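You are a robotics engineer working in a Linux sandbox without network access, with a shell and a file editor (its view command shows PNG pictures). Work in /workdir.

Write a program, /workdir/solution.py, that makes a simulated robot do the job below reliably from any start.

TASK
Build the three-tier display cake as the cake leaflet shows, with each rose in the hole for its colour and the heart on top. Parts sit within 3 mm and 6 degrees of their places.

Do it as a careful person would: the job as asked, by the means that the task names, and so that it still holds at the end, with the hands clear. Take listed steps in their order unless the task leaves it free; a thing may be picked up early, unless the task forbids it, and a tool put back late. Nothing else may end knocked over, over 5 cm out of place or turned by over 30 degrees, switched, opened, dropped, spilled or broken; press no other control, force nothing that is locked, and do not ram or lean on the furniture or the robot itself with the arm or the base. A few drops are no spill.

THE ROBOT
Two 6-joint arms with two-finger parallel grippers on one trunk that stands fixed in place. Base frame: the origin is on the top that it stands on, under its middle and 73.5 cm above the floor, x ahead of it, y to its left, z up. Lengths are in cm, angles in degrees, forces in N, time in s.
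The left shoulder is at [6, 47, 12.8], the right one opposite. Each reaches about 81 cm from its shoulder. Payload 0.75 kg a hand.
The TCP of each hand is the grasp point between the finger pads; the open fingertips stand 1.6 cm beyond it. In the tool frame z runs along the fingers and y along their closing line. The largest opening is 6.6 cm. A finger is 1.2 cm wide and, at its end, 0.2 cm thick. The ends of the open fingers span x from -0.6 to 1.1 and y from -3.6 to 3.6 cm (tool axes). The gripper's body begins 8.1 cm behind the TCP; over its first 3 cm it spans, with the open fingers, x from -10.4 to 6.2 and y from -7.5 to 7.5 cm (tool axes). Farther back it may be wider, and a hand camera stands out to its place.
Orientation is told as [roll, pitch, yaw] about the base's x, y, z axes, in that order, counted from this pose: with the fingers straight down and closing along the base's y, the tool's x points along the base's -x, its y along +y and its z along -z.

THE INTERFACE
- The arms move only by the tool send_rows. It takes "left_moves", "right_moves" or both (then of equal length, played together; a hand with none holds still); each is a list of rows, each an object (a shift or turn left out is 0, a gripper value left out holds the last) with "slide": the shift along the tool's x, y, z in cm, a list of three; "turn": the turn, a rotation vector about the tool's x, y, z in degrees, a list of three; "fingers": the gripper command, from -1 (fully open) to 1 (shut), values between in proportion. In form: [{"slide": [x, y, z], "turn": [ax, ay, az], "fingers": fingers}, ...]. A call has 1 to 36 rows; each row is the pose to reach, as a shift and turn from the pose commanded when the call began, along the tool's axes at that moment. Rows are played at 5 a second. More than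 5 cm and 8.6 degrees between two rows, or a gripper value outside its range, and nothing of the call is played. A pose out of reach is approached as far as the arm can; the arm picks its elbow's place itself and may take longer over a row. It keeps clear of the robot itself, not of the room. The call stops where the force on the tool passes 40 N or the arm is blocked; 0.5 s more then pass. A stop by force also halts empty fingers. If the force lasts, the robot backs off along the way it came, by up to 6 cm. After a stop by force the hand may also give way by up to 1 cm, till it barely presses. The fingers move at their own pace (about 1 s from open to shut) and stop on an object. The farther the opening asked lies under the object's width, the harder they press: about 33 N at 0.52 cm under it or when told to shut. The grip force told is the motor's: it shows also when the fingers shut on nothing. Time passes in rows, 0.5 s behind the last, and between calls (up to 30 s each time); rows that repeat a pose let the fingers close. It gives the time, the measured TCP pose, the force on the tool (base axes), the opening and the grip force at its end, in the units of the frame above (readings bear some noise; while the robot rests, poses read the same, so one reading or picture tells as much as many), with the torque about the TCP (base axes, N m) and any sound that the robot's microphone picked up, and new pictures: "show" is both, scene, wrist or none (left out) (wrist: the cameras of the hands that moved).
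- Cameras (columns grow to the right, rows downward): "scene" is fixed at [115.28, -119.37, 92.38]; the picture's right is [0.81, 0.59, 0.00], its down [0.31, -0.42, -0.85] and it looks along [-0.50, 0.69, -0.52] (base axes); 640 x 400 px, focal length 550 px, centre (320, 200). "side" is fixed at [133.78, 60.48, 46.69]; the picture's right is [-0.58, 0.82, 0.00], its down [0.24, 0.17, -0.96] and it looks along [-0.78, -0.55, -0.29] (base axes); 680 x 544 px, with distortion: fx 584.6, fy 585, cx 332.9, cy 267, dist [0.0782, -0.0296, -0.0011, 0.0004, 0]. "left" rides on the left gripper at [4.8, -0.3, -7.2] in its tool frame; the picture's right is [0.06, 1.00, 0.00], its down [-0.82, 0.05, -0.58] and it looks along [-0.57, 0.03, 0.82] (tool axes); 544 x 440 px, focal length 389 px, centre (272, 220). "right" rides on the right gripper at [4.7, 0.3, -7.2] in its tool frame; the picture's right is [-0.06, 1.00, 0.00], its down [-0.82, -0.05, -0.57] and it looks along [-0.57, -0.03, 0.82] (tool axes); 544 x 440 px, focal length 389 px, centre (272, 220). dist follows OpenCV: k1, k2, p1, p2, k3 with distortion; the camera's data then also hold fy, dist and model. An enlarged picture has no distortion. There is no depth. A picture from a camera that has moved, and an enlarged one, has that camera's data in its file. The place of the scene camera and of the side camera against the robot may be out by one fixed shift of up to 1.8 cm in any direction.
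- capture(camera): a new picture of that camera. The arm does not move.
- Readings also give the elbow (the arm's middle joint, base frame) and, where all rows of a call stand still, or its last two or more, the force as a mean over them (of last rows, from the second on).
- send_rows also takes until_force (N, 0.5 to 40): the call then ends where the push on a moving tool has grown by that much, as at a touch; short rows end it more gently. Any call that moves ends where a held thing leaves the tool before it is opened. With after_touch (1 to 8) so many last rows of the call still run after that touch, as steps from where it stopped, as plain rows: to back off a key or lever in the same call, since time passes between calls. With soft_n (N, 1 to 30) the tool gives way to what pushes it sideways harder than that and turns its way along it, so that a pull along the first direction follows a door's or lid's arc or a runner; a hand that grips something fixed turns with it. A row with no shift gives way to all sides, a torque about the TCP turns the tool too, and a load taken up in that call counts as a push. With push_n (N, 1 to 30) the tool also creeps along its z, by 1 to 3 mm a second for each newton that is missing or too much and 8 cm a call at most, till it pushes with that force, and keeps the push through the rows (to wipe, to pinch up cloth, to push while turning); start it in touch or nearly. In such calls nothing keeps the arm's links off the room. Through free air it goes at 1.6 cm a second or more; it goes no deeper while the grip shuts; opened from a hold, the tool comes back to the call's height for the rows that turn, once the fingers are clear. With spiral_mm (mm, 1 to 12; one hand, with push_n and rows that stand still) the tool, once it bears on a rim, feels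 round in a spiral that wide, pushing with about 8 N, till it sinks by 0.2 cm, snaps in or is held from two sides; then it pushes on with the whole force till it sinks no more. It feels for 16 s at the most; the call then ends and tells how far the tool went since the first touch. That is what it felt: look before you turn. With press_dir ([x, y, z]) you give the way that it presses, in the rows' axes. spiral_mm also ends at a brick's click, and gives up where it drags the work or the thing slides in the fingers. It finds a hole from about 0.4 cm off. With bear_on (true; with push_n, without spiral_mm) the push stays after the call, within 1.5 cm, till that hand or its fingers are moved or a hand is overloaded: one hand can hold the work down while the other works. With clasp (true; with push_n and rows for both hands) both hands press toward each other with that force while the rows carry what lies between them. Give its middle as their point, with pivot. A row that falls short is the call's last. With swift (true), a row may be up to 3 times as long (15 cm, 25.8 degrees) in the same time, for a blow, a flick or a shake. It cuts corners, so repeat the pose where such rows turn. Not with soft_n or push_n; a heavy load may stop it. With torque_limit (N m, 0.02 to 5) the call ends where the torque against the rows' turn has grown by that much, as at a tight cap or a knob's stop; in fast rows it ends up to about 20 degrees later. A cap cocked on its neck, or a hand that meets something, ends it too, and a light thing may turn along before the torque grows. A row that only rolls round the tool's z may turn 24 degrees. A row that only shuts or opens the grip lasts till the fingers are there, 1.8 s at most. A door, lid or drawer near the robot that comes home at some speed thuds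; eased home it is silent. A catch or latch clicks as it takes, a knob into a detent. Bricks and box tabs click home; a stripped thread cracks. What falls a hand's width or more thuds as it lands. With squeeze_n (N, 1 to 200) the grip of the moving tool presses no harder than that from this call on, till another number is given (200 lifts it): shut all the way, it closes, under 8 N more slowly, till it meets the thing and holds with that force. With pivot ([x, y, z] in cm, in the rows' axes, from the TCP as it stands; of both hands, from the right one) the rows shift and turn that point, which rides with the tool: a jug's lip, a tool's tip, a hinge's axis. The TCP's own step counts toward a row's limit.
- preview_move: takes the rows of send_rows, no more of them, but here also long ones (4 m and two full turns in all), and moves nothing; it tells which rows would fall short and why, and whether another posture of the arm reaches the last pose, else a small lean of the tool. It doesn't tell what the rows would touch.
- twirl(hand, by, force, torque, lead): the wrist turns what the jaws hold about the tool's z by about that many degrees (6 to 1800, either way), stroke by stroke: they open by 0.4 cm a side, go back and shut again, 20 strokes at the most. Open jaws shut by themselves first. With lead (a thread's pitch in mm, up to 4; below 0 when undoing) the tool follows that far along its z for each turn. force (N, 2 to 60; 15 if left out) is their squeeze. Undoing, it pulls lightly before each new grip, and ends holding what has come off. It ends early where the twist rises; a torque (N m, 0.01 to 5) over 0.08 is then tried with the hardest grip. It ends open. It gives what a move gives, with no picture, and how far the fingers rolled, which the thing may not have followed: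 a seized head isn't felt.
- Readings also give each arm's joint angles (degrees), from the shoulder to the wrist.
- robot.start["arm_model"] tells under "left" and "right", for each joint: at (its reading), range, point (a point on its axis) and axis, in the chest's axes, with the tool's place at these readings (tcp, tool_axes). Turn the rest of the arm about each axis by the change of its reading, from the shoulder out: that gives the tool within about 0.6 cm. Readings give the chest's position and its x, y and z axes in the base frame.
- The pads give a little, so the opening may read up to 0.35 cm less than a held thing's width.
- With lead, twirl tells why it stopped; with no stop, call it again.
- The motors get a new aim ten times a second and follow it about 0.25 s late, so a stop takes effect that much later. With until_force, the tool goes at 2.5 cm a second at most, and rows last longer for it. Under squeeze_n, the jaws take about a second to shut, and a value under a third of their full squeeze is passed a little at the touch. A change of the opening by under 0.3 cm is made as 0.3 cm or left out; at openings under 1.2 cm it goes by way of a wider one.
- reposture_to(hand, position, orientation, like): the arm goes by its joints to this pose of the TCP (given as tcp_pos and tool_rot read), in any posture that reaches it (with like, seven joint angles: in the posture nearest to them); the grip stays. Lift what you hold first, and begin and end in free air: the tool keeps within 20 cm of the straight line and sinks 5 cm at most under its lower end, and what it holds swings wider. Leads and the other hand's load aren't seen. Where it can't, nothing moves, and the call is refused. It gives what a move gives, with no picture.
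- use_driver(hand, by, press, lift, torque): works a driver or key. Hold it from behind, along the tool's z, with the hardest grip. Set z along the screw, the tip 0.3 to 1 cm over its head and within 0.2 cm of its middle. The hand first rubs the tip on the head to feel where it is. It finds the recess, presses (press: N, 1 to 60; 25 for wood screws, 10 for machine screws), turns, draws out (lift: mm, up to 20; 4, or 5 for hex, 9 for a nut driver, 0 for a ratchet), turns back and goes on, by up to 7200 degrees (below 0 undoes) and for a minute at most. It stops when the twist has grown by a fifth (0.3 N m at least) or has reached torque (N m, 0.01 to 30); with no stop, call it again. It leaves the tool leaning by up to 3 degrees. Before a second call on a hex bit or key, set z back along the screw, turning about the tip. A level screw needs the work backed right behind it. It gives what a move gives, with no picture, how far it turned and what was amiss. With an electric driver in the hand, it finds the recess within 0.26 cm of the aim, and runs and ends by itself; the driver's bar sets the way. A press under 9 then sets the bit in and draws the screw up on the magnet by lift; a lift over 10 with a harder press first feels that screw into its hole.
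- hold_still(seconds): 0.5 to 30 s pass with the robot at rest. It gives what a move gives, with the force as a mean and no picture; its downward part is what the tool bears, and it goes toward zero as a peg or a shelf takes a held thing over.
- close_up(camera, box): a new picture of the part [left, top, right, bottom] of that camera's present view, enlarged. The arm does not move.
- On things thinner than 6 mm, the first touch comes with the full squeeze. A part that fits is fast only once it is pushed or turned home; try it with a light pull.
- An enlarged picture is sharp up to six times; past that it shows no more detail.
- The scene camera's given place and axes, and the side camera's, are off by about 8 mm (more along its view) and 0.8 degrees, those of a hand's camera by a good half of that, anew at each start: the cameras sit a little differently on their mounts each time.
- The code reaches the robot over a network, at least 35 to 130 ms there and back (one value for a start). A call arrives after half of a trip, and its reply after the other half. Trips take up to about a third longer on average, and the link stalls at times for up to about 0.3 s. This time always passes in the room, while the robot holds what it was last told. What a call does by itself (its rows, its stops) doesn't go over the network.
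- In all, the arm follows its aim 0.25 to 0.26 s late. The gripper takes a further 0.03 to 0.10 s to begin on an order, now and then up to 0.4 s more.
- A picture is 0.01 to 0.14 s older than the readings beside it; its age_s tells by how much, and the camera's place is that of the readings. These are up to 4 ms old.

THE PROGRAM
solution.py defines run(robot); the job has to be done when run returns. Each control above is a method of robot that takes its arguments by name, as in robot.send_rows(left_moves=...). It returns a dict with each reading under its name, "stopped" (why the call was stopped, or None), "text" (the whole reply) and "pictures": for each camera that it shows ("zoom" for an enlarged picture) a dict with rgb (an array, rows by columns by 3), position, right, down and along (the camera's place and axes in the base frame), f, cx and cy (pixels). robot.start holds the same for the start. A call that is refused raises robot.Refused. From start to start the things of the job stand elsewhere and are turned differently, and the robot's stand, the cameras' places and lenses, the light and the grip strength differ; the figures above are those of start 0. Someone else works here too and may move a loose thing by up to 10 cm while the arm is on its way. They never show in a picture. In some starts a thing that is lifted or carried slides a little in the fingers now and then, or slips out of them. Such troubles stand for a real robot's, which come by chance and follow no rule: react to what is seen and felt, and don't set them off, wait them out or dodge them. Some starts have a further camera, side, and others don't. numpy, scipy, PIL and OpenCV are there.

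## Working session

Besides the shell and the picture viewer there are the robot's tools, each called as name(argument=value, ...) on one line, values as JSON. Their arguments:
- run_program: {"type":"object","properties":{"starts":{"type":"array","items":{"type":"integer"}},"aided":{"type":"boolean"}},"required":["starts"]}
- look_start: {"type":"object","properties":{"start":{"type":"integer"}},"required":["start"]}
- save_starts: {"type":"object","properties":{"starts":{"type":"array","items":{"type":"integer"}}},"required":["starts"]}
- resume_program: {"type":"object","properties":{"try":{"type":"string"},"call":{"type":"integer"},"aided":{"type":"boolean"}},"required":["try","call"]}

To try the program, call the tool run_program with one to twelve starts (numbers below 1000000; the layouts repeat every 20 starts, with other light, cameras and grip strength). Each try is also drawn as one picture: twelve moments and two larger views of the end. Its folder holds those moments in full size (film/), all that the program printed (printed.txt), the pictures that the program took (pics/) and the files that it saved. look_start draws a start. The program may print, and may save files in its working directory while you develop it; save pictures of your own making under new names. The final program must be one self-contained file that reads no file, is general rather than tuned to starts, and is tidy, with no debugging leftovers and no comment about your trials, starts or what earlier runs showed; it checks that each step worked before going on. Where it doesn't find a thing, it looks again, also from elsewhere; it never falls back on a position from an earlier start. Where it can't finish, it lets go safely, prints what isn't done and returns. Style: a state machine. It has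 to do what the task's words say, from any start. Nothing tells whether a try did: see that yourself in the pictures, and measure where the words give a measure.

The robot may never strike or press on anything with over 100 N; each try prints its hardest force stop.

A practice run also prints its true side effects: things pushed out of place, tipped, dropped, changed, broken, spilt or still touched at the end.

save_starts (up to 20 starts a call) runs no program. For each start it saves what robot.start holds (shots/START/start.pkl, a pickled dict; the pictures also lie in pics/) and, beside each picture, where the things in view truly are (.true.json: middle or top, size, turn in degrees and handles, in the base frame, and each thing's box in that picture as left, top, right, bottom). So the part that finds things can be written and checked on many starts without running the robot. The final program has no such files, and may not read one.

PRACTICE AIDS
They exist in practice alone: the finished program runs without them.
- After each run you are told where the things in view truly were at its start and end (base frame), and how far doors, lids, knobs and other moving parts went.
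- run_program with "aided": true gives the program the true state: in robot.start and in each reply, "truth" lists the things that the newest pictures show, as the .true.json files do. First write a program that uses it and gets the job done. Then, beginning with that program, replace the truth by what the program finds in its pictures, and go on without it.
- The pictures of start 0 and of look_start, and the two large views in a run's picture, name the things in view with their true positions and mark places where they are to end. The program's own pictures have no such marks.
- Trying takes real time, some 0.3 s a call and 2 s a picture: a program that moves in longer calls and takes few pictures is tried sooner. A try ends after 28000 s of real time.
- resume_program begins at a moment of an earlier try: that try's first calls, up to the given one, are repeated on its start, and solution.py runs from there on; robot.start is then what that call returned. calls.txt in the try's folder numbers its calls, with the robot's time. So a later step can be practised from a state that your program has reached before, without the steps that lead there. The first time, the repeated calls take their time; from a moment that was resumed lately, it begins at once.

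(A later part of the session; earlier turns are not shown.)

View /workdir/runs/035_start381/film.png

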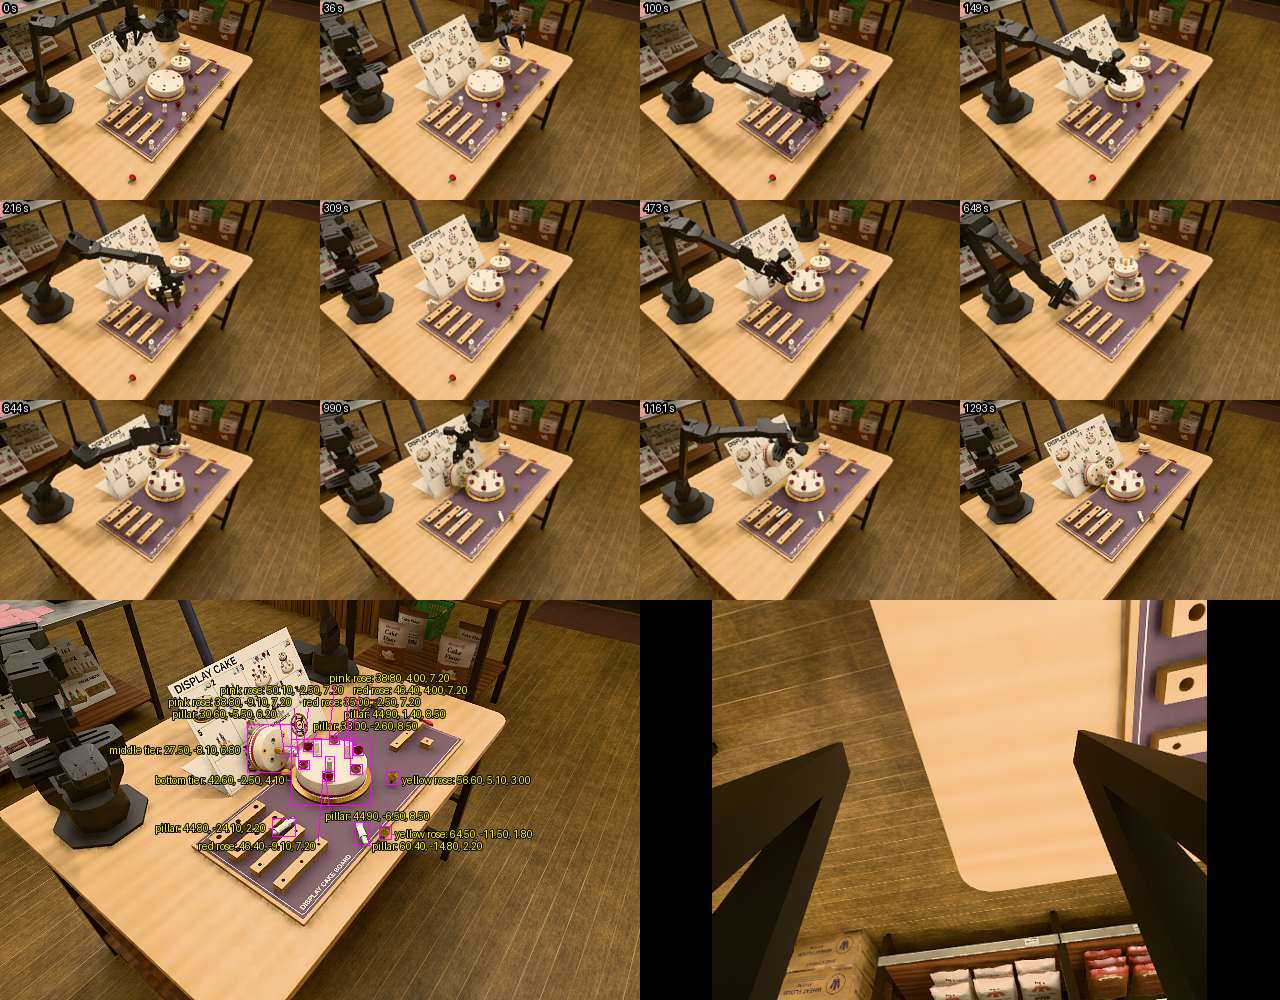

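```bash
cd /workdir && wc -c src/*.py exp/dev.py && cat src/80_build.py
```

```text
  4009 src/00_head.py
 10550 src/10_shapes.py
  5284 src/20_kit.py
  2157 src/25_net.py
 13381 src/30_views.py
  8489 src/40_search.py
  5829 src/50_reach.py
  2789 src/55_calibration.py
 10443 src/60_arm.py
  4120 src/62_router.py
 15605 src/65_scene.py
 22325 src/70_plan.py
 19917 src/80_build.py
445533 src/99_weights.py
  7568 exp/dev.py
577999 total

# ---------------------------------------------------------------------------------------------- the state machine

SIDES = {"left": 1, "right": -1}
SQUEEZE = {"pillar": 12, "heart": 10, "middle": 30, "top": 25, **dict.fromkeys(ROSES, 6)}
SURVEY_POINTS = [(40, 34, 2), (56, 36, 2), (60, 20, 2), (62, 4, 2), (46, 20, 2), (36, 16, 2)]  # on the left; mirrored on the right
ROUGH_AIM, FINE_AIM = spread(0.25, 3), spread([0.06, 0.06, 0.15], [1.5, 1.5, 3])
GRASP_AIM, TIER_AIM = spread([0.1, 0.1, 0.12], 2), spread([0.08, 0.08, 0.15], [0.7, 0.7, 1])


class Builder:
    """Builds the cake.  Each state is a method that does one thing, checks it, and returns the next state."""

    def __init__(self, robot):
        self.robot = robot
        self.arms = [Arm(robot, side) for side in SIDES]
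        self.scene = Scene(robot, self.arms)
        self.transfer = self.arm = self.part = self.place = self.target = None
        self.watchers, self.foreseen, self.skipped, self.visits = [], set(), set(), collections.Counter()

    def run(self, state):
        while state:
            self.visits[state.__name__] += 1
            try:
                state = state()
            except (Interrupted, self.robot.Refused) as trouble:
                print(f"In state {state.__name__}: {trouble}")
                state = None if state == self.finish else self.recover if self.visits["recover"] < 32 else self.finish

    # ------------------------------------------------------------------------------------------ what the states share

    def other(self, arm):
        return self.arms[1 - self.arms.index(arm)]

    def obstacles(self, without=None):
        return [body for body in self.scene.bodies + self.scene.strayed if without not in body.chain()] + [Table]

    def planner(self):
        return Planner(self.arms, self.scene.board, self.obstacles())

    def go(self, arm, q, extra=()):
        """Moves an arm by a free way, the slower the less room there is."""
        for margin, pace in ((2.5, 0.6 if arm.held else 1), (1.4, 0.5), (0.6, 0.3)):
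            router = Router(arm, q, self.obstacles() + self.other(arm).bodies() + list(extra), margin)
            if way := router.plain_way() or router.winding_way():
                return arm.follow(way, pace)
        raise Interrupted(f"the {arm.side} arm finds no free way")

    def park(self, arm, extra=()):
        side = SIDES[arm.side]
        q = arm.joints_for(pose([34, 54 * side, 28], tool_rot(10 * side, 0)))
        if np.abs(q - arm.q).max() > 5:
            self.go(arm, q, extra)

    def aim_camera(self, arm, point, away, elevations, subject=None, extra=()):
        """Brings a hand's camera to where it sees a point, from another side than the scene camera; tells whether it did."""
        other, point = self.other(arm).bodies(), np.asarray(point, float)
        bodies, screens = self.obstacles() + other + list(extra), self.obstacles(subject) + other
        for q in viewpoints(arm, point, away, elevations, self.scene.camera.eye, bodies, screens)[:8]:
            if way := Router(arm, q, bodies, 2.5).plain_way():
                arm.opening_asked = FULL_OPENING
                arm.follow(way)
                return True
        return False

    def cake(self):
        """The tiers that are in the cake, by their kinds."""
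        return {tier.kind: tier for tier in self.scene.of_kind(*TIER_TOP) if tier.kind == "bottom" or tier.seat}

    def open_places(self, step):
        tier, filled = self.cake().get(step[0]), {body.seat for body in self.scene.bodies}
        return [place for kind in step[1] if tier for place in places_on(tier, kind) if place not in filled]

    def steps_left(self):
        """The leaflet's steps from the first one that isn't done."""
        for index, step in enumerate(LEAFLET_STEPS):
            if step[0] not in self.cake() or set(self.open_places(step)) - self.skipped:
                return LEAFLET_STEPS[index:]
        return []

    def take_stock(self):
        """Notes which parts sit in their places now."""
        for part in self.scene.of_kind(*SUNK):
            if part.seat and not part.seat.holds(part):
                part.leave_seat()
        for step in LEAFLET_STEPS:
            for place in self.open_places(step):
                for part in self.scene.bodies:
                    if not part.bearer and place.holds(part):
                        part.seat = place
                        part.ride_on(place.bearer)
                        break

    def goal(self, rise):
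        """The tool's pose at which the held part is so far above its target.  At the end of the reach the part leans a little."""
        at, across = raised(self.target.at, rise * UP), unit(np.cross(self.target.middle - self.arm.shoulder, UP))
        leans = [0] if self.arm.is_laden() else np.arange(0, 5.1, 0.5)
        tools = np.array([nudged(at, np.r_[0, 0, 0, lean * across]) for lean in leans]) @ inverse(self.part.offset)
        return tools[np.minimum(self.arm.joints_for(tools)[:, 2], JOINT_LOW[2] + 6).argmax()]

    def examine(self, part):
        """Looks at a part from where the hand is, and tries whether another pose fits it better."""
        views = self.scene.look(self.watchers, part.middle, 4 + part.radius)
        if part in self.scene.bodies and part.kind in SMALL_PARTS and not self.place.holds(part):
            self.scene.refit(part, views)

    def look_at_work(self, in_touch=False):
        """Looks at the held part and its place; tells whether both are still there."""
        self.scene.look(self.watchers, self.part.at[:3, 3], 4 + self.part.radius, in_touch)
        return self.arm.held is not None and self.place.bearer in self.scene.bodies

    # ------------------------------------------------------------------------------------------ the states

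    def prepare(self):
        """Takes the arms aside, measures where their cameras sit, and finds the board."""
        for arm in self.arms:
            side = SIDES[arm.side]
            arm.take_known_aim(arm.joints_for(pose([38, 42 * side, 30], tool_rot(-10 * side, 0))))
            views = []
            for opening in (0.8, 2.4, 4.2):
                arm.set_fingers(opening)
                views.append((View(arm.picture()), [Body(kind, at) for kind, at in arm.fingers()]))
            arm.mount = fit_mount(arm.mount, views[::-1])
            self.park(arm)
        return self.survey if any(self.scene.find_board() for _ in range(2)) else self.finish

    def survey(self):
        """Looks for missing things: where they were lost or glimpsed, or else over the whole table."""
        scene, clutter = self.scene, [Body("clutter", pose())]
        near, scene.lost_at = scene.lost_at[:3], []
        views = [view for point in near or WHOLE_TABLE for view in scene.look([], point, 17)]
        scene.search(views, ("bottom", "middle"))
        for arm in self.arms:
            side = SIDES[arm.side]
            points = [p for p in near for _ in range(2) if p[1] * side > -8] if near else np.multiply(SURVEY_POINTS, [1, side, 1])
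            if len(points) and not arm.held and scene.missing():
                self.park(self.other(arm), clutter)
                for point in points:
                    if self.aim_camera(arm, point, 27, (45, 85), extra=clutter):
                        views += [view for view in scene.look([arm]) if view.fit > 0.25]
        hints = scene.search(views, KIT)
        scene.lost_at += [] if near else hints
        print("Not found:", ", ".join(NAMES[kind] for kind in scene.missing()) or "nothing")
        return self.choose

    def choose(self):
        """Decides what to do next."""
        scene, holding = self.scene, self.arm and self.arm.held
        self.take_stock()
        if self.visits["approach"] > 70 or self.visits["recover"] > 25:
            return self.lower if holding else self.finish
        if "bottom" in scene.missing() and self.may_retry("bottom tier", 4):
            return self.survey
        if holding:
            return self.carry
        if scene.lost_at:
            return self.survey
        if "bottom" in scene.missing():
            return self.finish
        if not (steps := self.steps_left()):
            return self.verify
        places = [place for place in self.open_places(steps[0]) if place not in self.skipped]
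        parts = [part for part in scene.of_kind(*{place.kind for place in places}) if not part.seat]
        for body in scene.bodies:
            body.level()
        planner, transfer = self.planner(), None
        if len(steps) not in self.foreseen:
            transfer = planner.foresee(steps, self.cake())
            self.foreseen |= set() if transfer and self.may_retry("fetch", 12) else {len(steps)}
        transfer = transfer or planner.choose(parts, places)
        if transfer:
            self.transfer, self.arm, self.part, self.place = transfer, transfer.arm, transfer.part, transfer.place
            print(f"The {self.arm.side} arm takes a {NAMES[self.part.kind]} to {'the cake' if self.place.final else 'a better spot'}.")
            return self.approach
        if self.may_retry(len(steps), 4):
            for part in parts * (self.visits[len(steps)] % 2):
                scene.lose(part)
            return self.survey
        if places[0].kind not in ROSES:
            return self.finish
        self.skipped |= set(places)
        return self.choose

    def may_retry(self, what, times):
        self.visits[what] += 1
        return self.visits[what] <= times

    def approach(self):
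        """Brings the open hand before the part and checks that the part is still there."""
        arm, part, self.watchers, self.target = self.arm, self.part, [self.arm], None
        self.park(self.other(arm))
        expected = part.at @ self.transfer.tool
        arm.opening_asked = widest_opening(expected, self.transfer.width, self.obstacles(part))
        self.go(arm, arm.nearest_joints(raised(expected, STAND_OFF * way_out(arm, expected, self.obstacles()))))
        self.examine(part)
        moved = gap(expected, part.at @ self.transfer.tool, part.middle)
        if part not in self.scene.bodies or length(moved[:3]) > 0.7 or length(moved[3:]) > 12:
            return self.choose
        return self.choose if self.transfer.safety < 0.7 and self.may_retry(("second thought", part), 1) else self.take

    def take(self):
        """Puts the fingers about the part, shuts them, and checks the opening."""
        arm, part = self.arm, self.part
        for _ in range(3):
            self.transfer = self.planner().amended(self.transfer, arm.hand.at)
            if self.transfer.safety <= 0:
                part.failures[arm.side] += 1
                return self.withdraw
            tool, width = self.transfer.tool, self.transfer.width
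            goal = part.at @ tool
            arm.opening_asked = widest_opening(goal, width, self.obstacles(part))
            arm.settle(raised(goal, 2 * way_out(arm, goal, self.obstacles())), PAD, ROUGH_AIM)
            self.scene.look([arm], part.middle)
            if part not in self.scene.bodies:
                return self.withdraw
            moved = gap(goal, part.at @ tool, apply(goal, PAD))
            if length(moved[:3]) < 0.3 and length(moved[3:]) < 4:
                break
        arm.follow([arm.nearest_joints(raised(goal, moved[:3]))], 0.3)
        arm.settle(raised(goal, moved[:3]), PAD, GRASP_AIM, 4)
        arm.set_fingers(0, squeeze_n=SQUEEZE[part.kind])
        part.ride_on(arm.hand)
        part.offset = nudged(inverse(tool), gap(inverse(tool), part.offset, PAD) * [1, 0, 1, 0, 1, 0], PAD)  # the pads set it square
        arm.held = part
        if -0.9 < arm.opening - width < 0.5 + 0.5 * (width < 1):
            return self.lift
        print(f"The fingers stopped at {arm.opening:.2f} cm, not at about {width} cm.")
        part.failures[arm.side] += 1
        return self.release

    def lift(self):
        """Lifts the part, and sees how it lies in the fingers."""
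        arm, part = self.arm, self.part
        goal = raised(arm.hand.at, 4 * UP)
        arm.slide(4 * UP, 0.25, in_touch=True)
        arm.settle(goal, PAD, spread(0.6, 5), 3)
        self.scene.look([arm], part.middle)
        part.failures[arm.side] += not arm.held
        return self.choose

    def carry(self):
        """Brings the held part over a place that the arm can put it in as it holds it."""
        arm, part, steps = self.arm, self.part, self.steps_left()
        places = [place for place in self.open_places(steps[0]) if place.kind == part.kind] if steps else []
        places = [self.place] * (self.place in places or not self.place.final) + places
        rests = resting_places(part, self.scene.board, self.obstacles(part))
        if not self.may_retry(("carry", self.visits["approach"]), 6 if arm.is_laden() else 4 if self.place.final else 2):
            places = []
        self.target = self.planner().set_down(arm, itertools.chain(places, rests))
        if self.target is None or not self.may_retry(("rest", self.visits["approach"]), 10):
            return self.lower
        part.failures[arm.side] += self.place.final and not self.target.bearer.final
        if self.target.bearer.key != self.place.key or self.watchers == [arm]:
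            self.watchers = [arm]
            self.park(self.other(arm))
        self.place = self.target.bearer
        self.go(arm, arm.nearest_joints(self.goal(self.place.sunk + 1.8)))
        return self.watch

    def watch(self):
        """Looks at the part over its place.  Where that is hard to see, or has gone wrong, the other hand looks too."""
        arm, part, place = self.arm, self.part, self.place
        if self.watchers == [arm] and place.sunk and (part.kind in SYMMETRY or part.failures[place.key] > 1):
            away, elevations = (19, (-5, 15)) if arm.is_laden() else (17, (10, 50))
            if self.aim_camera(self.other(arm), place.middle + place.sunk * UP, away, elevations, part):
                self.watchers.append(self.other(arm))
        return self.align if self.look_at_work() else self.choose

    def align(self):
        """Brings the part's lower end just over its hole, till pictures show it to be there.  Long ways are left to `carry`."""
        arm, rise, spot = self.arm, self.place.sunk - self.target.offset[2, 3] + 0.35, self.place.middle
        tolerance = TIER_AIM if arm.is_laden() else FINE_AIM if self.place.sunk else ROUGH_AIM
        for attempt in range(5):
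            way = gap(arm.hand.at, self.goal(rise))
            if length(way[:2]) > 1.5 or length(way[3:]) > (6 if arm.is_laden() else 15) or not arm.reaches(self.goal(rise)):
                break
            arm.settle(self.goal(rise), self.part.offset[:3, 3], tolerance)
            if not self.look_at_work():
                return self.choose
            if length(self.place.middle - spot) > 0.25:
                print(f"The place under the {NAMES[self.part.kind]} has moved.")
                arm.slide(1.5 * UP, 0.25, in_touch=True)
                return self.carry if self.look_at_work() else self.choose
            if arm.fine_step(self.goal(rise), self.part.offset[:3, 3], tolerance)[1] < max(1.8, 1.8 * attempt - 2):
                return self.insert if arm.reaches(self.goal(rise)) else self.carry
        return self.carry

    def insert(self):
        """Lowers the part into its place, and checks that it goes in."""
        arm, part, place = self.arm, self.part, self.place
        for rise in sorted({max(place.sunk - 0.8 - self.target.offset[2, 3], 0), 0}, reverse=True):
            arm.press(self.goal(rise), part.offset[:3, 3], TIER_AIM if arm.is_laden() else FINE_AIM, 2 if rise else 3)
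            if not self.look_at_work(in_touch=True):
                return self.choose
            off = gap(raised(self.target.at, rise * UP), part.at)
            if place.sunk and (off[2] > 0.45 or length(off[:2]) > 0.3):
                print(f"The {NAMES[part.kind]} doesn't go in.")
                part.failures[place.key] += 1
                arm.slide((place.sunk + 0.5) * UP, 0.25, in_touch=True)
                return self.carry
        return self.release

    def lower(self):
        """Lowers a part for which there is no place, till it touches what is under it."""
        arm, part = self.arm, self.part
        drops = np.arange(0, 40, 0.2)
        tools = np.array([raised(arm.hand.at, -drop * UP) for drop in drops])
        gaps = arm.gaps(arm.nearest_joints(tools), self.obstacles(), 1)
        arm.slide(-drops[np.argmax(gaps < 0.2)] * UP, 0.25, in_touch=True)
        part.failures[arm.side] += 1
        self.target = None
        return self.release

    def release(self):
        """Opens the fingers as far as there is room."""
        arm, part = self.arm, self.part
        part.ride_on(None)
        arm.held = None
        if self.target and self.place.sunk:
            part.at = raised(part.at, (self.place.middle - part.at[:3, 3]) * UP)
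        arm.set_fingers(widest_opening(arm.hand.at, max(arm.opening, self.transfer.width), self.obstacles(part)))
        return self.withdraw

    def withdraw(self):
        """Takes the open hand away, and sees where the part has come to rest."""
        arm, part, scene = self.arm, self.part, self.scene
        arm.slide(STAND_OFF * way_out(arm, arm.hand.at, self.obstacles()), 0.25, in_touch=True)
        if part in scene.bodies:
            part.doubt = spread(0.2, 5)
            self.examine(part)
            self.take_stock()
            if self.target and self.place.final:
                print(f"The {NAMES[part.kind]} {'sits' if part.seat else 'does not sit'} in its place.")
                part.failures[arm.side] += not part.seat
        return self.choose

    def recover(self):
        """After a move that ended early: gets the arms free, and sees what is still in the hand."""
        if not all(arm.aim_known for arm in self.arms):
            reply = self.robot.hold_still(seconds=0.5)
            for arm in self.arms:
                arm.guess_aim(reply)
        for arm in self.arms:
            if arm.held and arm.is_shut():
                self.scene.lose(arm.held)
            if not arm.held:
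                arm.opening_asked = min(arm.opening + 0.8 * (arm.opening_asked == 0), FULL_OPENING)
            if arm.gaps(arm.q[None], self.obstacles(), 4)[0] < 2.5 and not arm.is_twisted:
                arm.extra_sag = np.zeros(6)
                arm.slide(5 * (UP if arm.held else way_out(arm, arm.hand.at, self.obstacles())), 0.4, in_touch=True)
            if not arm.aim_known:
                inward = (6 * UP - 12 * heading(arm.q[0])) * arm.is_twisted
                arm.take_known_aim(arm.nearest_joints(raised(arm.hand.at, inward), 20) - arm.sag(arm.q))
        if self.arm:
            self.part.failures[self.arm.side] += 1
            self.scene.look([self.arm], self.part.middle, 12)
        return self.choose

    def verify(self):
        """Looks at the finished cake from both sides."""
        bottom = self.cake()["bottom"]
        for arm in self.arms:
            self.park(self.other(arm))
            if self.aim_camera(arm, bottom.middle + 9 * UP, 28, (10, 45), bottom):
                self.scene.look([arm], bottom.middle + 12 * UP, 16)
        self.take_stock()
        return self.choose if self.steps_left() and self.may_retry("repair", 3) else self.finish

    def finish(self):
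        """Tells what isn't done, and takes the hands away."""
        left = collections.Counter(KIT) - collections.Counter(body.kind for body in self.scene.bodies if body.seat or body.kind == "bottom")
        print("Not in place: " + ", ".join(f"{count} x {NAMES[kind]}" for kind, count in left.items()) if left else "The cake is built.")
        for arm in self.arms:
            self.park(arm)


def run(robot):
    builder = Builder(robot)
    builder.run(builder.prepare)
```

```bash
cd /workdir && cat src/65_scene.py src/60_arm.py
```

```text
# ---------------------------------------------------------------------------------------------- the scene

KIT = {"bottom": 1, "middle": 1, "top": 1, **SMALL_PARTS}
USUAL_BOARD, USUAL_LEAFLET = pose([45, 0, 0]), pose([29, 0, 0])
NAMES = {kind: kind for kind in SHAPES} | {tier: tier + " tier" for tier in TIER_TOP} | {rose: rose + " rose" for rose in ROSES}
WHOLE_TABLE = [(48, -27, 2), (48, 0, 2), (48, 27, 2)]


def flat_spread(shift, angle):
    """The doubt of something that lies flat on the table."""
    return spread([shift, shift, 0.001], [0.001, 0.001, angle])


def fit_mount(mount, views):
    """The camera's pose in the tool's axes, from its views of the fingers, which are given in those axes."""
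    camera = Thing(mount)
    for reaches in ((40, 28, 18, 10), (8, 5, 3)):
        start, camera.at, camera.doubt = camera.at, mount, spread(0.4, 0.5)
        for view, fingers in views:
            view.bearer, view.offset = camera, np.eye(4)
            adjust([view], fingers, [camera], reaches, start=[start])
            start = camera.at
    return camera.at


def presence(body, views, others):
    """How much of a body the views show where it should be, and how much of it they show to be something else."""
    points, labels = probes_of(body.kind)
    shown = absent = 0
    for view in views:
        if view.may_show(body) and (weight := view.detail(body)):
            sight = ((apply(inverse(body.at), view.eye) - body.shape.middle) @ SIGHT_LINES.T).argmax()
            chances = view.chances_in_sight(apply(body.at, points[sight, :INNER_PROBES]), set(others) - {body})
            own = (chances[:, body.labels].sum(1) + chances[np.arange(INNER_PROBES), labels[sight]]).mean() / 2
            shown, absent = shown + weight * own, absent + weight * ((chances.sum(1) - chances[:, FINGER]).mean() - own)
    return shown, absent


def hole_shows(part, views, others):
    """Whether the views show the hole bare in which a part should sit."""
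    points = apply(part.seat.at, 0.25 * heading(np.arange(0, 360, 60)) + SUNK[part.kind] * UP)
    label = RINGS[part.kind][1] if part.kind in RINGS else BORE
    return sum(view.detail(part) * view.chances_in_sight(points, set(others) - {part})[:, label].mean() for view in views) > 0.6


def turn_by_feet(tier, views, others):
    """The turn about its axis that puts a tier's feet where the views show feet; 0 unless that is clear."""
    angles = np.arange(0, 360, 5)
    ring = apply(tier.at, three(length(tier.shape.drums[-1, :2]), 180)[0] @ np.swapaxes(spin(2, angles), 1, 2) + 0.3 * UP)
    votes = np.zeros(len(angles))
    for view in views:
        toward = unit((view.eye - tier.middle) * [1, 1, 0])
        front = spin(2, np.array([-40, -15, 15, 40])) @ toward * 0.9
        points = (ring[:, None] + front).reshape(-1, 3)
        pixels = view.project(points)
        far, label, _ = cast_all([other for other in others if view.may_show(other)] + view.screens(), view.eye, view.rays(pixels))
        seen = view.shows(points) & ((far > length(points - view.eye)) | (label == FOOT))
        votes += (seen * (view.chances_at(pixels[None])[0][:, [FOOT, PLATE, KNOB]] @ [1, 0.7, 0.7] - 0.25)).reshape(len(angles), -1).mean(1)
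    votes = votes.reshape(3, -1).sum(0)
    return angles[votes.argmax()] if votes.max() > max(votes[0], 0) + 0.25 else 0


class Scene:
    """What is known of the things on the table, and the looking that keeps it true."""

    def __init__(self, robot, arms):
        self.robot, self.arms = robot, arms
        self.camera = View(robot.start["pictures"]["scene"])
        self.board = Body("board", USUAL_BOARD)
        self.bodies, self.strayed, self.lost_at = [self.board], [], []

    def of_kind(self, *kinds):
        return [body for body in self.bodies if body.kind in kinds]

    def missing(self):
        return [kind for kind, count in KIT.items() for _ in range(count - len(self.of_kind(kind)))]

    def zoom(self, point, half):
        """The scene camera's enlarged view of what lies within about `half` of a point."""
        camera, point = self.camera, np.asarray(point, float)
        reach = np.clip(half * camera.f / length(point - camera.eye) / camera.size[1], 1 / 12, 0.45) * camera.size
        centre = np.clip(camera.project(point), reach, camera.size - reach)
        box = np.round(np.r_[centre - reach, centre + reach]).astype(int).tolist()
        view = View(self.robot.close_up(camera="scene", box=box)["pictures"]["zoom"], camera)
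        view.obstacles = [body for arm in self.arms for body in arm.bodies()]
        return view

    def hand_view(self, arm):
        view = View(arm.picture(), arm.hand, arm.mount)
        view.riders = [(kind, inverse(arm.mount) @ at) for kind, at in arm.fingers()]
        view.obstacles = [body for other in self.arms if other is not arm for body in other.bodies()]
        view.arm, view.q, view.is_sure = arm, arm.q, len(arm.calibration.sightings) > 3
        return view

    def find_board(self):
        """Finds the board, the leaflet and the scene camera's true pose; tells whether it did."""
        view, told, trials = self.zoom(USUAL_BOARD[:3, 3], 42), self.camera.at, []
        view.ride_on(None)
        for shift in itertools.product((0, -2.5, 2.5), (0, -2.5, 2.5), (0,)):
            board = Body("board", raised(USUAL_BOARD, shift), flat_spread(2.5, 0.001))
            view.at, view.doubt = told, spread(1.5, 0.8)
            outlines = adjust([view], [board], [view, board], (12, 8, 5, 3), start=[rough_camera(view, [board])])
            trials.append((agreement(outlines), len(trials), view.at, board.at))
            if trials[-1][0] > 0.5:
                break
        fit, _, view.at, self.board.at = max(trials)
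        self.camera.at, self.camera.doubt, self.board.doubt = view.at, spread(0.5, 0.3), flat_spread(0.1, 0.1)
        self.find_leaflet(view)
        return fit > 0.2

    def find_leaflet(self, view):
        leaflet = Body("leaflet", USUAL_LEAFLET, flat_spread(6, 8))
        adjust([view], [leaflet], [leaflet], (50, 35, 24, 16, 10, 6, 4), self.bodies)
        self.bodies = [body for body in self.bodies if body.kind != "leaflet"] + [leaflet]

    def loosen(self, body, slack=1.0):
        """Allows for what may have happened to a body since it was last seen."""
        if body.is_held():
            hand = body.bearer.at
            axes = lever(body.middle - apply(hand, PAD)) @ np.kron(np.eye(2), hand[:3, :3])
            body.doubt = axes @ spread([0.15 * slack, 0.05, 0.15 * slack], np.array([2, 4, 2]) * slack) @ axes.T
        elif body.seat:
            body.doubt = spread(0.02 * slack, 0.2 * slack)
        elif body.kind in ("bottom", "leaflet", "board"):
            body.doubt = body.doubt + flat_spread(0.06 * slack, 0.4 * slack)
        else:
            body.doubt = body.doubt + spread(0.06 * slack, 1.5 * slack)

    def other_poses(self, body, views):
        """Poses that a body may have instead of the one it is thought to have."""
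        if body.is_held():
            hand = body.bearer.at
            return [nudged(body.at, np.r_[0, 0, 0, angle * hand[:3, 1]], apply(hand, PAD)) for angle in (-70, -45, -20, 20, 45, 70)]
        if body.kind not in SMALL_PARTS:
            return [body.at @ pose(rot=spin(2, angle)) for angle in (-40, -20, 20, 40, 60)]
        poses = Search(views, set(self.bodies) - {body}).likely_poses(body.kind, body.middle + [[-3.5], [3.5]])
        return poses + [body.at @ pose(7.6 * UP, spin(0, 180))] * (body.kind == "pillar")

    def hovering(self, body):
        """How far a loose small part clearly hovers over all that could bear it, or (below 0) is sunk into something."""
        if body.bearer or body.kind not in SMALL_PARTS:
            return 0
        corners = apply(body.at, body.shape.corners)
        room = min(other.distance(corners, 3).min() for other in self.bodies + [Table] if other is not body)
        may_be_in_hole = angle_between(body.axis, UP) < 20 and corners[:, 2].min() > BOARD_TOP - 0.2
        return room - np.clip(room, -np.inf if may_be_in_hole else -0.12, 0.3)

    def ground(self, body):
        """Moves a body that hovers or is sunk toward where it would be borne, as far as its doubt allows."""
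        body.at = nudged(body.at, -self.hovering(body) * body.doubt[2] / (body.doubt[2, 2] + 0.003), body.middle)

    def refit(self, body, views, poses=None):
        """Fits a body afresh with all that it bears, from several poses.  It stays unless one is clearly better."""
        group = [other for other in self.bodies if body in other.chain()]

        def merit():
            shown, absent = presence(body, views, self.bodies)
            return self.fit_of(group, views)[0] + 0.5 * (shown - absent) / (shown + absent + 0.3) - min(abs(self.hovering(body)), 0.3)

        poses = [body.at] + self.other_poses(body, views) if poses is None else poses
        trials = [(max(merit() + 0.15, 0.4), -1, body.at, body.doubt)]
        self.loosen(body, 4 if body.is_held() else 15)
        doubt = body.doubt
        for at in poses:
            body.at, body.doubt = at, doubt
            adjust(views, group, [body], (22, 14, 9, 6, 4), self.bodies)
            self.ground(body)
            trials.append((merit(), len(trials), body.at, body.doubt))
        body.at, body.doubt = max(trials)[2:]

    def fit_of(self, bodies, views, outlines=None):
        """The share of some bodies' outlines that lies on edges, and how many points of them the views show well."""
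        outlines = outlines or [outline.seek(4) for outline in outlines_of(views, bodies, self.bodies)]
        weighed = [(outline, outline.view.detail(outline.body)) for outline in outlines if outline.body in bodies]
        count = sum(weight * len(outline.own) for outline, weight in weighed)
        return sum(weight * outline.matched().sum() for outline, weight in weighed) / (count + 5), count

    def is_amiss(self, body, views, outlines=None, beyond_doubt=False):
        """Whether the views speak against a body being where it is thought to be."""
        shown, absent = presence(body, views, self.bodies) if body.kind in KIT else (1, 0)
        fit, count = self.fit_of([body], views, outlines)
        if beyond_doubt:
            return absent > max(0.35, 4 * shown) or (body.kind in TIER_TOP and count > 20 * body.radius and fit < 0.12)
        return absent > max(0.3, shown) or (count > 12 * body.radius and fit < 0.2)

    def lose(self, body):
        """Forgets a body and all that it bears.  The cake itself is kept, to be found again as a whole."""
        print(f"The {NAMES[body.kind]} has to be found anew.")
        self.lost_at.append(body.middle)
        for arm in self.arms:
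            arm.held = None if arm.held is body else arm.held
        if body.kind == "bottom":
            self.strayed = [other for other in self.bodies if body in other.chain()]
        self.bodies = [other for other in self.bodies if body not in other.chain()]

    def look(self, arms, point=None, half=7, in_touch=False):
        """Takes pictures from the hands, and of a point with the scene camera, and brings what they show up to date."""
        for arm in arms:
            arm.believe(arm.calibration.hand(arm.q))
            if arm.held and arm.is_shut():
                self.lose(arm.held)
            if in_touch or arm.is_laden():
                arm.hand.doubt = arm.hand.doubt + spread(0.12, 0.35)
        views = [self.hand_view(arm) for arm in arms] + ([] if point is None else [self.zoom(point, half)])
        shown = [body for body in self.bodies if any(view.may_show(body) for view in views)]
        movable = [body for body in shown if body is not self.board and not (body.seat and body.kind in SMALL_PARTS)]
        for body in movable:
            self.loosen(body)
        self.camera.doubt = self.camera.doubt + spread(0.005, 0.005)
        lookers = [arm.hand for arm in arms] + [self.camera]
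        before = [(item, item.offset, item.doubt) for item in lookers + movable]
        starts = [self.rough_hand(view, shown) for view in views[:len(arms)]]
        outlines = adjust(views, shown, lookers + movable, (12, 7, 4, 3), start=starts)
        if amiss := [body for body in movable if self.is_amiss(body, views, outlines)]:
            for item, offset, doubt in before:
                item.offset, item.doubt = offset, doubt
            sound = [body for body in shown if not set(amiss) & set(body.chain())]
            outlines = adjust(views, sound, lookers + [body for body in movable if body in sound], (12, 7, 4, 3), shown, starts)
        for part in shown:
            if part.seat and part.kind in SMALL_PARTS and hole_shows(part, views, shown):
                part.leave_seat()
                amiss.append(part)
        for body in sorted(amiss, key=lambda body: -body.radius):
            if body.kind == "leaflet":
                self.find_leaflet(self.zoom(USUAL_BOARD[:3, 3], 42))
            elif body in self.bodies and self.is_amiss(body, views):
                self.refit(body, views)
                if not body.is_held() and self.is_amiss(body, views, beyond_doubt=True):
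                    self.lose(body)
        for body in movable:
            self.ground(body)
        for tier in set(self.of_kind("top")) & set(shown):
            if not tier.seat and (angle := turn_by_feet(tier, views, self.bodies)):
                tier.at, tier.doubt = tier.at @ pose(rot=spin(2, wrap(angle, 120))), spread(0.1, [1, 1, 5])
                adjust(views, [tier], [tier], (6, 4, 3), shown)
        for arm, view, (_, at, doubt) in zip(arms, views, before):
            view.fit = agreement([outline for outline in outlines if outline.view is view])
            if view.fit < 0.25:
                arm.hand.at, arm.hand.doubt = at, doubt
            elif not in_touch and not arm.is_laden():
                arm.calibration.learn(arm.q, arm.hand.at, np.linalg.inv(arm.hand.doubt) - np.linalg.inv(doubt))
            arm.believe(arm.hand)
            view.ride_on(None)
        return views

    @staticmethod
    def rough_hand(view, bodies):
        """Where a hand's fit is to begin: where it is thought to be, unless that is very doubtful."""
        hand = view.bearer
        to_eye = lever(view.eye - hand.middle)
        view.doubt = to_eye @ hand.doubt @ to_eye.T
        if np.trace(view.doubt[:3, :3]) < 0.1 and np.trace(view.doubt[3:, 3:]) < 0.8:
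            return hand.at
        return rough_camera(view, bodies) @ inverse(view.offset)

    def search(self, views, kinds):
        """Looks through views for missing things of some kinds.  It returns spots where those still missing may be."""
        for view in views:
            if view.arm:
                view.at = view.arm.calibration.links(view.q)[2] @ view.arm.mount
        large = [body for body in self.of_kind("leaflet", *TIER_TOP) if not body.bearer]
        for body in large:
            self.loosen(body, 3)
        adjust(views, self.bodies, [self.camera] + large, (8, 5, 3))
        search = Search(views, self.bodies)
        for kind in kinds:
            while kind in self.missing() and (body := search.find(kind)):
                if kind == "bottom" and self.strayed:
                    self.bodies, cake, self.strayed = self.bodies + self.strayed, self.strayed[0], []
                    cake.at = body.at
                    self.refit(cake, views, body.at @ pose(rot=spin(2, np.arange(0, 360, 60))))
                    search = Search(views, self.bodies)
                else:
                    self.bodies.append(body)
        return search.hints

# ---------------------------------------------------------------------------------------------- the arms

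FRICTION_LAG = np.array([0.30, 0.62, 0.40, 0.15, 0.17, 0.30])  # how far each joint trails its aim when it moves
LEAST_STEP = np.array([0.3, 0.4, 0.35, 0.3, 0.3, 0.4])  # a joint that breaks loose jumps about so far
LANDING_SPREAD = np.array([0.12, 0.17, 0.15, 0.12, 0.12, 0.15])
MOST_SAG = np.array([0.6, 1.0, 1.0, 0.8, 0.8, 0.8])  # how far an aim may be corrected; more would lean on something
SAG_LEARNING = np.array([0.5, 0.55, 0.35, 0.2, 0.4, 0.2])  # the share of a miss that is likely to come again
JOINT_SETS = np.array(list(itertools.product((False, True), repeat=6)))[1:]


class Interrupted(Exception):
    """A move ended early, or what was to be done can't go on as planned."""


class Arm:
    """One arm.  `q` are the joints as read, `aim` the joints as commanded, `hand` is where the tool truly is."""

    def __init__(self, robot, side):
        self.robot, self.side, self.shoulder = robot, side, SHOULDERS[side]
        self.signs = np.array([-1, 1, 1, -1, 1, -1] if side == "left" else [1] * 6)  # of the joints' readings
        self.calibration, self.correction = Calibration(self.shoulder), np.eye(4)
        self.hand, self.held = Thing(np.eye(4)), None
        self.note(robot.start)
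        self.mount = inverse(links(self.shoulder, self.q)[2]) @ camera_pose(robot.start["pictures"][side])
        self.extra_sag, self.opening_asked = np.zeros(6), FULL_OPENING
        self.aim, self.aim_known = self.q - self.sag(self.q), False

    def note(self, reply):
        rot = Rotation.from_euler("xyz", reply[self.side + "_tool_rot"], degrees=True).as_matrix() @ FINGERS_DOWN
        self.q = joints_for(self.shoulder, pose(reply[self.side + "_tcp_pos"], rot))
        self.is_twisted = np.abs(np.delete(reply[self.side + "_joint angles"], 2) * self.signs - self.q).max() > 6
        self.opening = reply[self.side + "_gripper_width"]
        self.hand.at = self.tool_at(self.q)
        return reply

    def believe(self, hand):
        """Takes the hand's present pose and doubt as given, also for the poses near it."""
        self.correction = hand.at @ inverse(self.calibration.links(self.q)[2])
        self.hand.at, self.hand.doubt = hand.at, hand.doubt

    def picture(self):
        return self.robot.capture(camera=self.side)["pictures"][self.side]

    def is_shut(self):
        return self.opening < 0.15

    def is_laden(self):
        return self.held is not None and self.held.kind in TIER_TOP

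    def tool_at(self, q):
        return self.correction @ self.calibration.links(q)[2]

    def joints_for(self, tool):
        return self.calibration.joints_for(inverse(self.correction) @ tool)

    def nearest_joints(self, tool, least_bend=13):
        """The joints for a pose of the tool, or for the nearest one that the arm can take."""
        return np.clip(self.calibration.joints_for(inverse(self.correction) @ tool, least_bend), JOINT_LOW - 2, JOINT_HIGH + 1)

    def reaches(self, tool):
        return length(self.tool_at(self.nearest_joints(tool))[:3, 3] - tool[:3, 3]) < 0.2

    def balls(self, q, opening):
        """Balls that cover the hand (without its fingers) and the forearm at sets of joints."""
        elbow, wrist, tool = self.calibration.links(q)
        along = wrist[..., None, :] + (elbow - wrist)[..., None, :] * np.linspace(0.15, 1, 7)[:, None]
        forearm = np.concatenate([along, np.full(along.shape[:-1] + (1,), 3.8)], -1)
        return np.concatenate([moved_balls(tool, palm_balls(opening)), forearm], -2)

    def fingers(self):
        """The kinds of the two fingers and their poses in the tool's axes."""
        return [(kind, pose([0, side * self.opening / 2, 0])) for kind, side in (("finger+", 1), ("finger-", -1))]

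    def bodies(self):
        """The arm as it stands now."""
        upper_arm = np.linspace([*self.shoulder, 5], [*self.calibration.links(self.q)[0], 5], 6)
        return [Cloud(np.vstack([self.balls(self.q, self.opening), upper_arm]))] + [
            Body(kind, self.hand.at @ at) for kind, at in self.fingers()]

    def gaps(self, q, bodies, enough):
        """The least gap of the arm, and of what it holds, to the bodies at each set of joints."""
        tools, opening = self.tool_at(q), max(self.opening, self.opening_asked)
        balls = [self.balls(q, opening), moved_balls(tools, finger_balls(opening)[::3])]
        if self.held:
            balls.append(moved_balls(tools @ self.held.offset, body_balls(self.held.kind)))
        return clearance(np.concatenate(balls, -2), [body for body in bodies if body is not self.held], enough)

    def sag(self, q):
        """How far the joints give under the weight of the arm and its load."""
        upper, fore = np.sin(np.radians([q[1] + ELBOW_BEND, q[1] + q[2]]))
        out, sideways, _ = spin(2, -q[0]) @ links(self.shoulder, q)[2][:3, 2]
        return np.array([0, 0.6 + upper - 0.2 * out, 0.55 + 0.3 * out, -0.55 * sideways * fore, 0.05, 0]) + self.extra_sag

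    def guess_aim(self, reply):
        """A stop changes the pose that rows are counted from, for both arms."""
        self.note(reply)
        self.aim, self.aim_known = self.q - self.sag(self.q), False

    def take_known_aim(self, q):
        """Goes to a posture by the joints, which also tells what pose later rows are counted from."""
        tool = links(self.shoulder, q)[2]
        orientation = Rotation.from_matrix(tool[:3, :3] @ FINGERS_DOWN).as_euler("xyz", degrees=True)
        like = np.insert(q * self.signs, 2, 0)
        self.note(self.robot.reposture_to(hand=self.side, position=tool[:3, 3].tolist(), orientation=orientation.tolist(),
                                          like=like.tolist()))
        self.aim, self.aim_known, self.extra_sag = q, True, np.zeros(6)

    def send(self, aims, pace=1.0, rest=1, **options):
        """Plays joint aims as rows; a pace under 1 makes the rows shorter."""
        rows = []
        for start, end in zip([self.aim] + list(aims), aims):
            tools = links(self.shoulder, np.linspace(start, end, 9))[2]
            way = length(np.diff(tools[:, :3, 3], axis=0)).max() * 8 / 4.2
            swing = length(steps_between(tools[:-1], tools[1:])[:, 3:]).max() * 8 / 8.0
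            count = int(max(way, swing, np.abs(end - start).max() / 12) / pace) + 1
            rows += list(np.linspace(start, end, count + 1)[1:])
        rows += [rows[-1]] * rest
        while rows:
            now, rows = rows[:22], rows[22:]
            steps = inverse(links(self.shoulder, self.aim)[2]) @ links(self.shoulder, now)[2]
            fingers = float(np.clip(1 - 2 * self.opening_asked / FULL_OPENING, -1, 1))
            moves = [{"slide": s[:3, 3].tolist(), "turn": turn_of(s[:3, :3]).tolist(), "fingers": fingers} for s in steps]
            reply = self.note(self.robot.send_rows(**{self.side + "_moves": moves}, **options))
            self.aim = now[-1]
            if reply["stopped"] or self.is_twisted:
                self.aim_known = False
                raise Interrupted(f"the {self.side} arm: {reply['stopped'] or 'it has taken another posture'}")

    def follow(self, path, pace=1.0, in_touch=False):
        """Moves through joint angles, aiming ahead for weight and friction, and learns from where it lands."""
        aims = []
        self.extra_sag *= 1 - min(np.abs(path[-1] - self.q).max() / 60, 0.5)
        for start, end in zip([self.q] + list(path), path):
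            moving = np.clip((end - start) / 0.15, -1, 1)
            aims += [q - self.sag(q) + FRICTION_LAG * moving for q in (start, end)]
        self.send(aims, pace)
        if not in_touch:
            self.extra_sag = np.clip(self.extra_sag + SAG_LEARNING * np.abs(moving) * (self.q - end), -MOST_SAG, MOST_SAG)

    def slide(self, shift, pace=0.5, in_touch=False):
        """Moves the tool straight, without turning it."""
        tools = [raised(self.hand.at, shift * share) for share in np.linspace(0, 1, int(length(shift) / 2.5) + 2)[1:]]
        self.follow(self.nearest_joints(np.array(tools)), pace, in_touch)

    def fine_step(self, goal, point, tolerance):
        """Joints that bring a point of the tool nearest to its goal when as few joints as needed break loose.

        The tolerance is a covariance of the step.  It also returns the present error in units of the tolerance.
        """
        wanted = self.nearest_joints(goal) - self.q
        tools = self.tool_at(self.q + wanted / 2 + np.vstack([np.zeros(6), 0.01 * np.eye(6)])) @ pose(point)
        rates = np.linalg.solve(np.linalg.cholesky(tolerance), steps_between(tools[[0] * 6], tools[1:]).T / 0.01)
        error, options = rates @ wanted, []
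        for chosen in JOINT_SETS:
            step = np.linalg.solve((rates * chosen).T @ (rates * chosen) + 0.3 * np.eye(6), (rates * chosen).T @ error + 0.3 * wanted)
            step = np.sign(step) * np.maximum(np.abs(step), LEAST_STEP) * chosen
            options.append((((error - rates @ step) ** 2).sum() + ((rates * chosen * LANDING_SPREAD) ** 2).sum(), step))
        return self.q + min(options, key=lambda option: option[0])[1], length(error)

    def settle(self, goal, point, tolerance, tries=10):
        """Corrects the tool's pose till it is within the tolerance; returns the error left, in units of it."""
        miss = np.zeros(3)
        for attempt in range(tries + 1):
            q, error = self.fine_step(goal, point, tolerance)
            if error < 1 + 0.1 * attempt or attempt == tries:
                return error
            before, miss = miss, apply(self.tool_at(self.nearest_joints(goal)), point) - apply(self.hand.at, point)
            if attempt > 2 and before @ miss > 0.8 ** 2:
                raise Interrupted(f"something holds the {self.side} hand up")
            self.follow([q], 0.3)

    def press(self, goal, point, tolerance, tries):
        """Like settle, where the tool may touch something: it only insists on the height, and not for long."""
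        sag = self.extra_sag.copy()
        for _ in range(tries):
            self.follow([self.fine_step(goal, point, tolerance)[0]], 0.15)
            if (apply(self.hand.at, point) - apply(goal, point))[2] < 0.25:
                break
        self.extra_sag = sag

    def set_fingers(self, opening, **options):
        self.opening_asked = min(opening, FULL_OPENING)
        self.send([self.aim], rest=6, **options)
```

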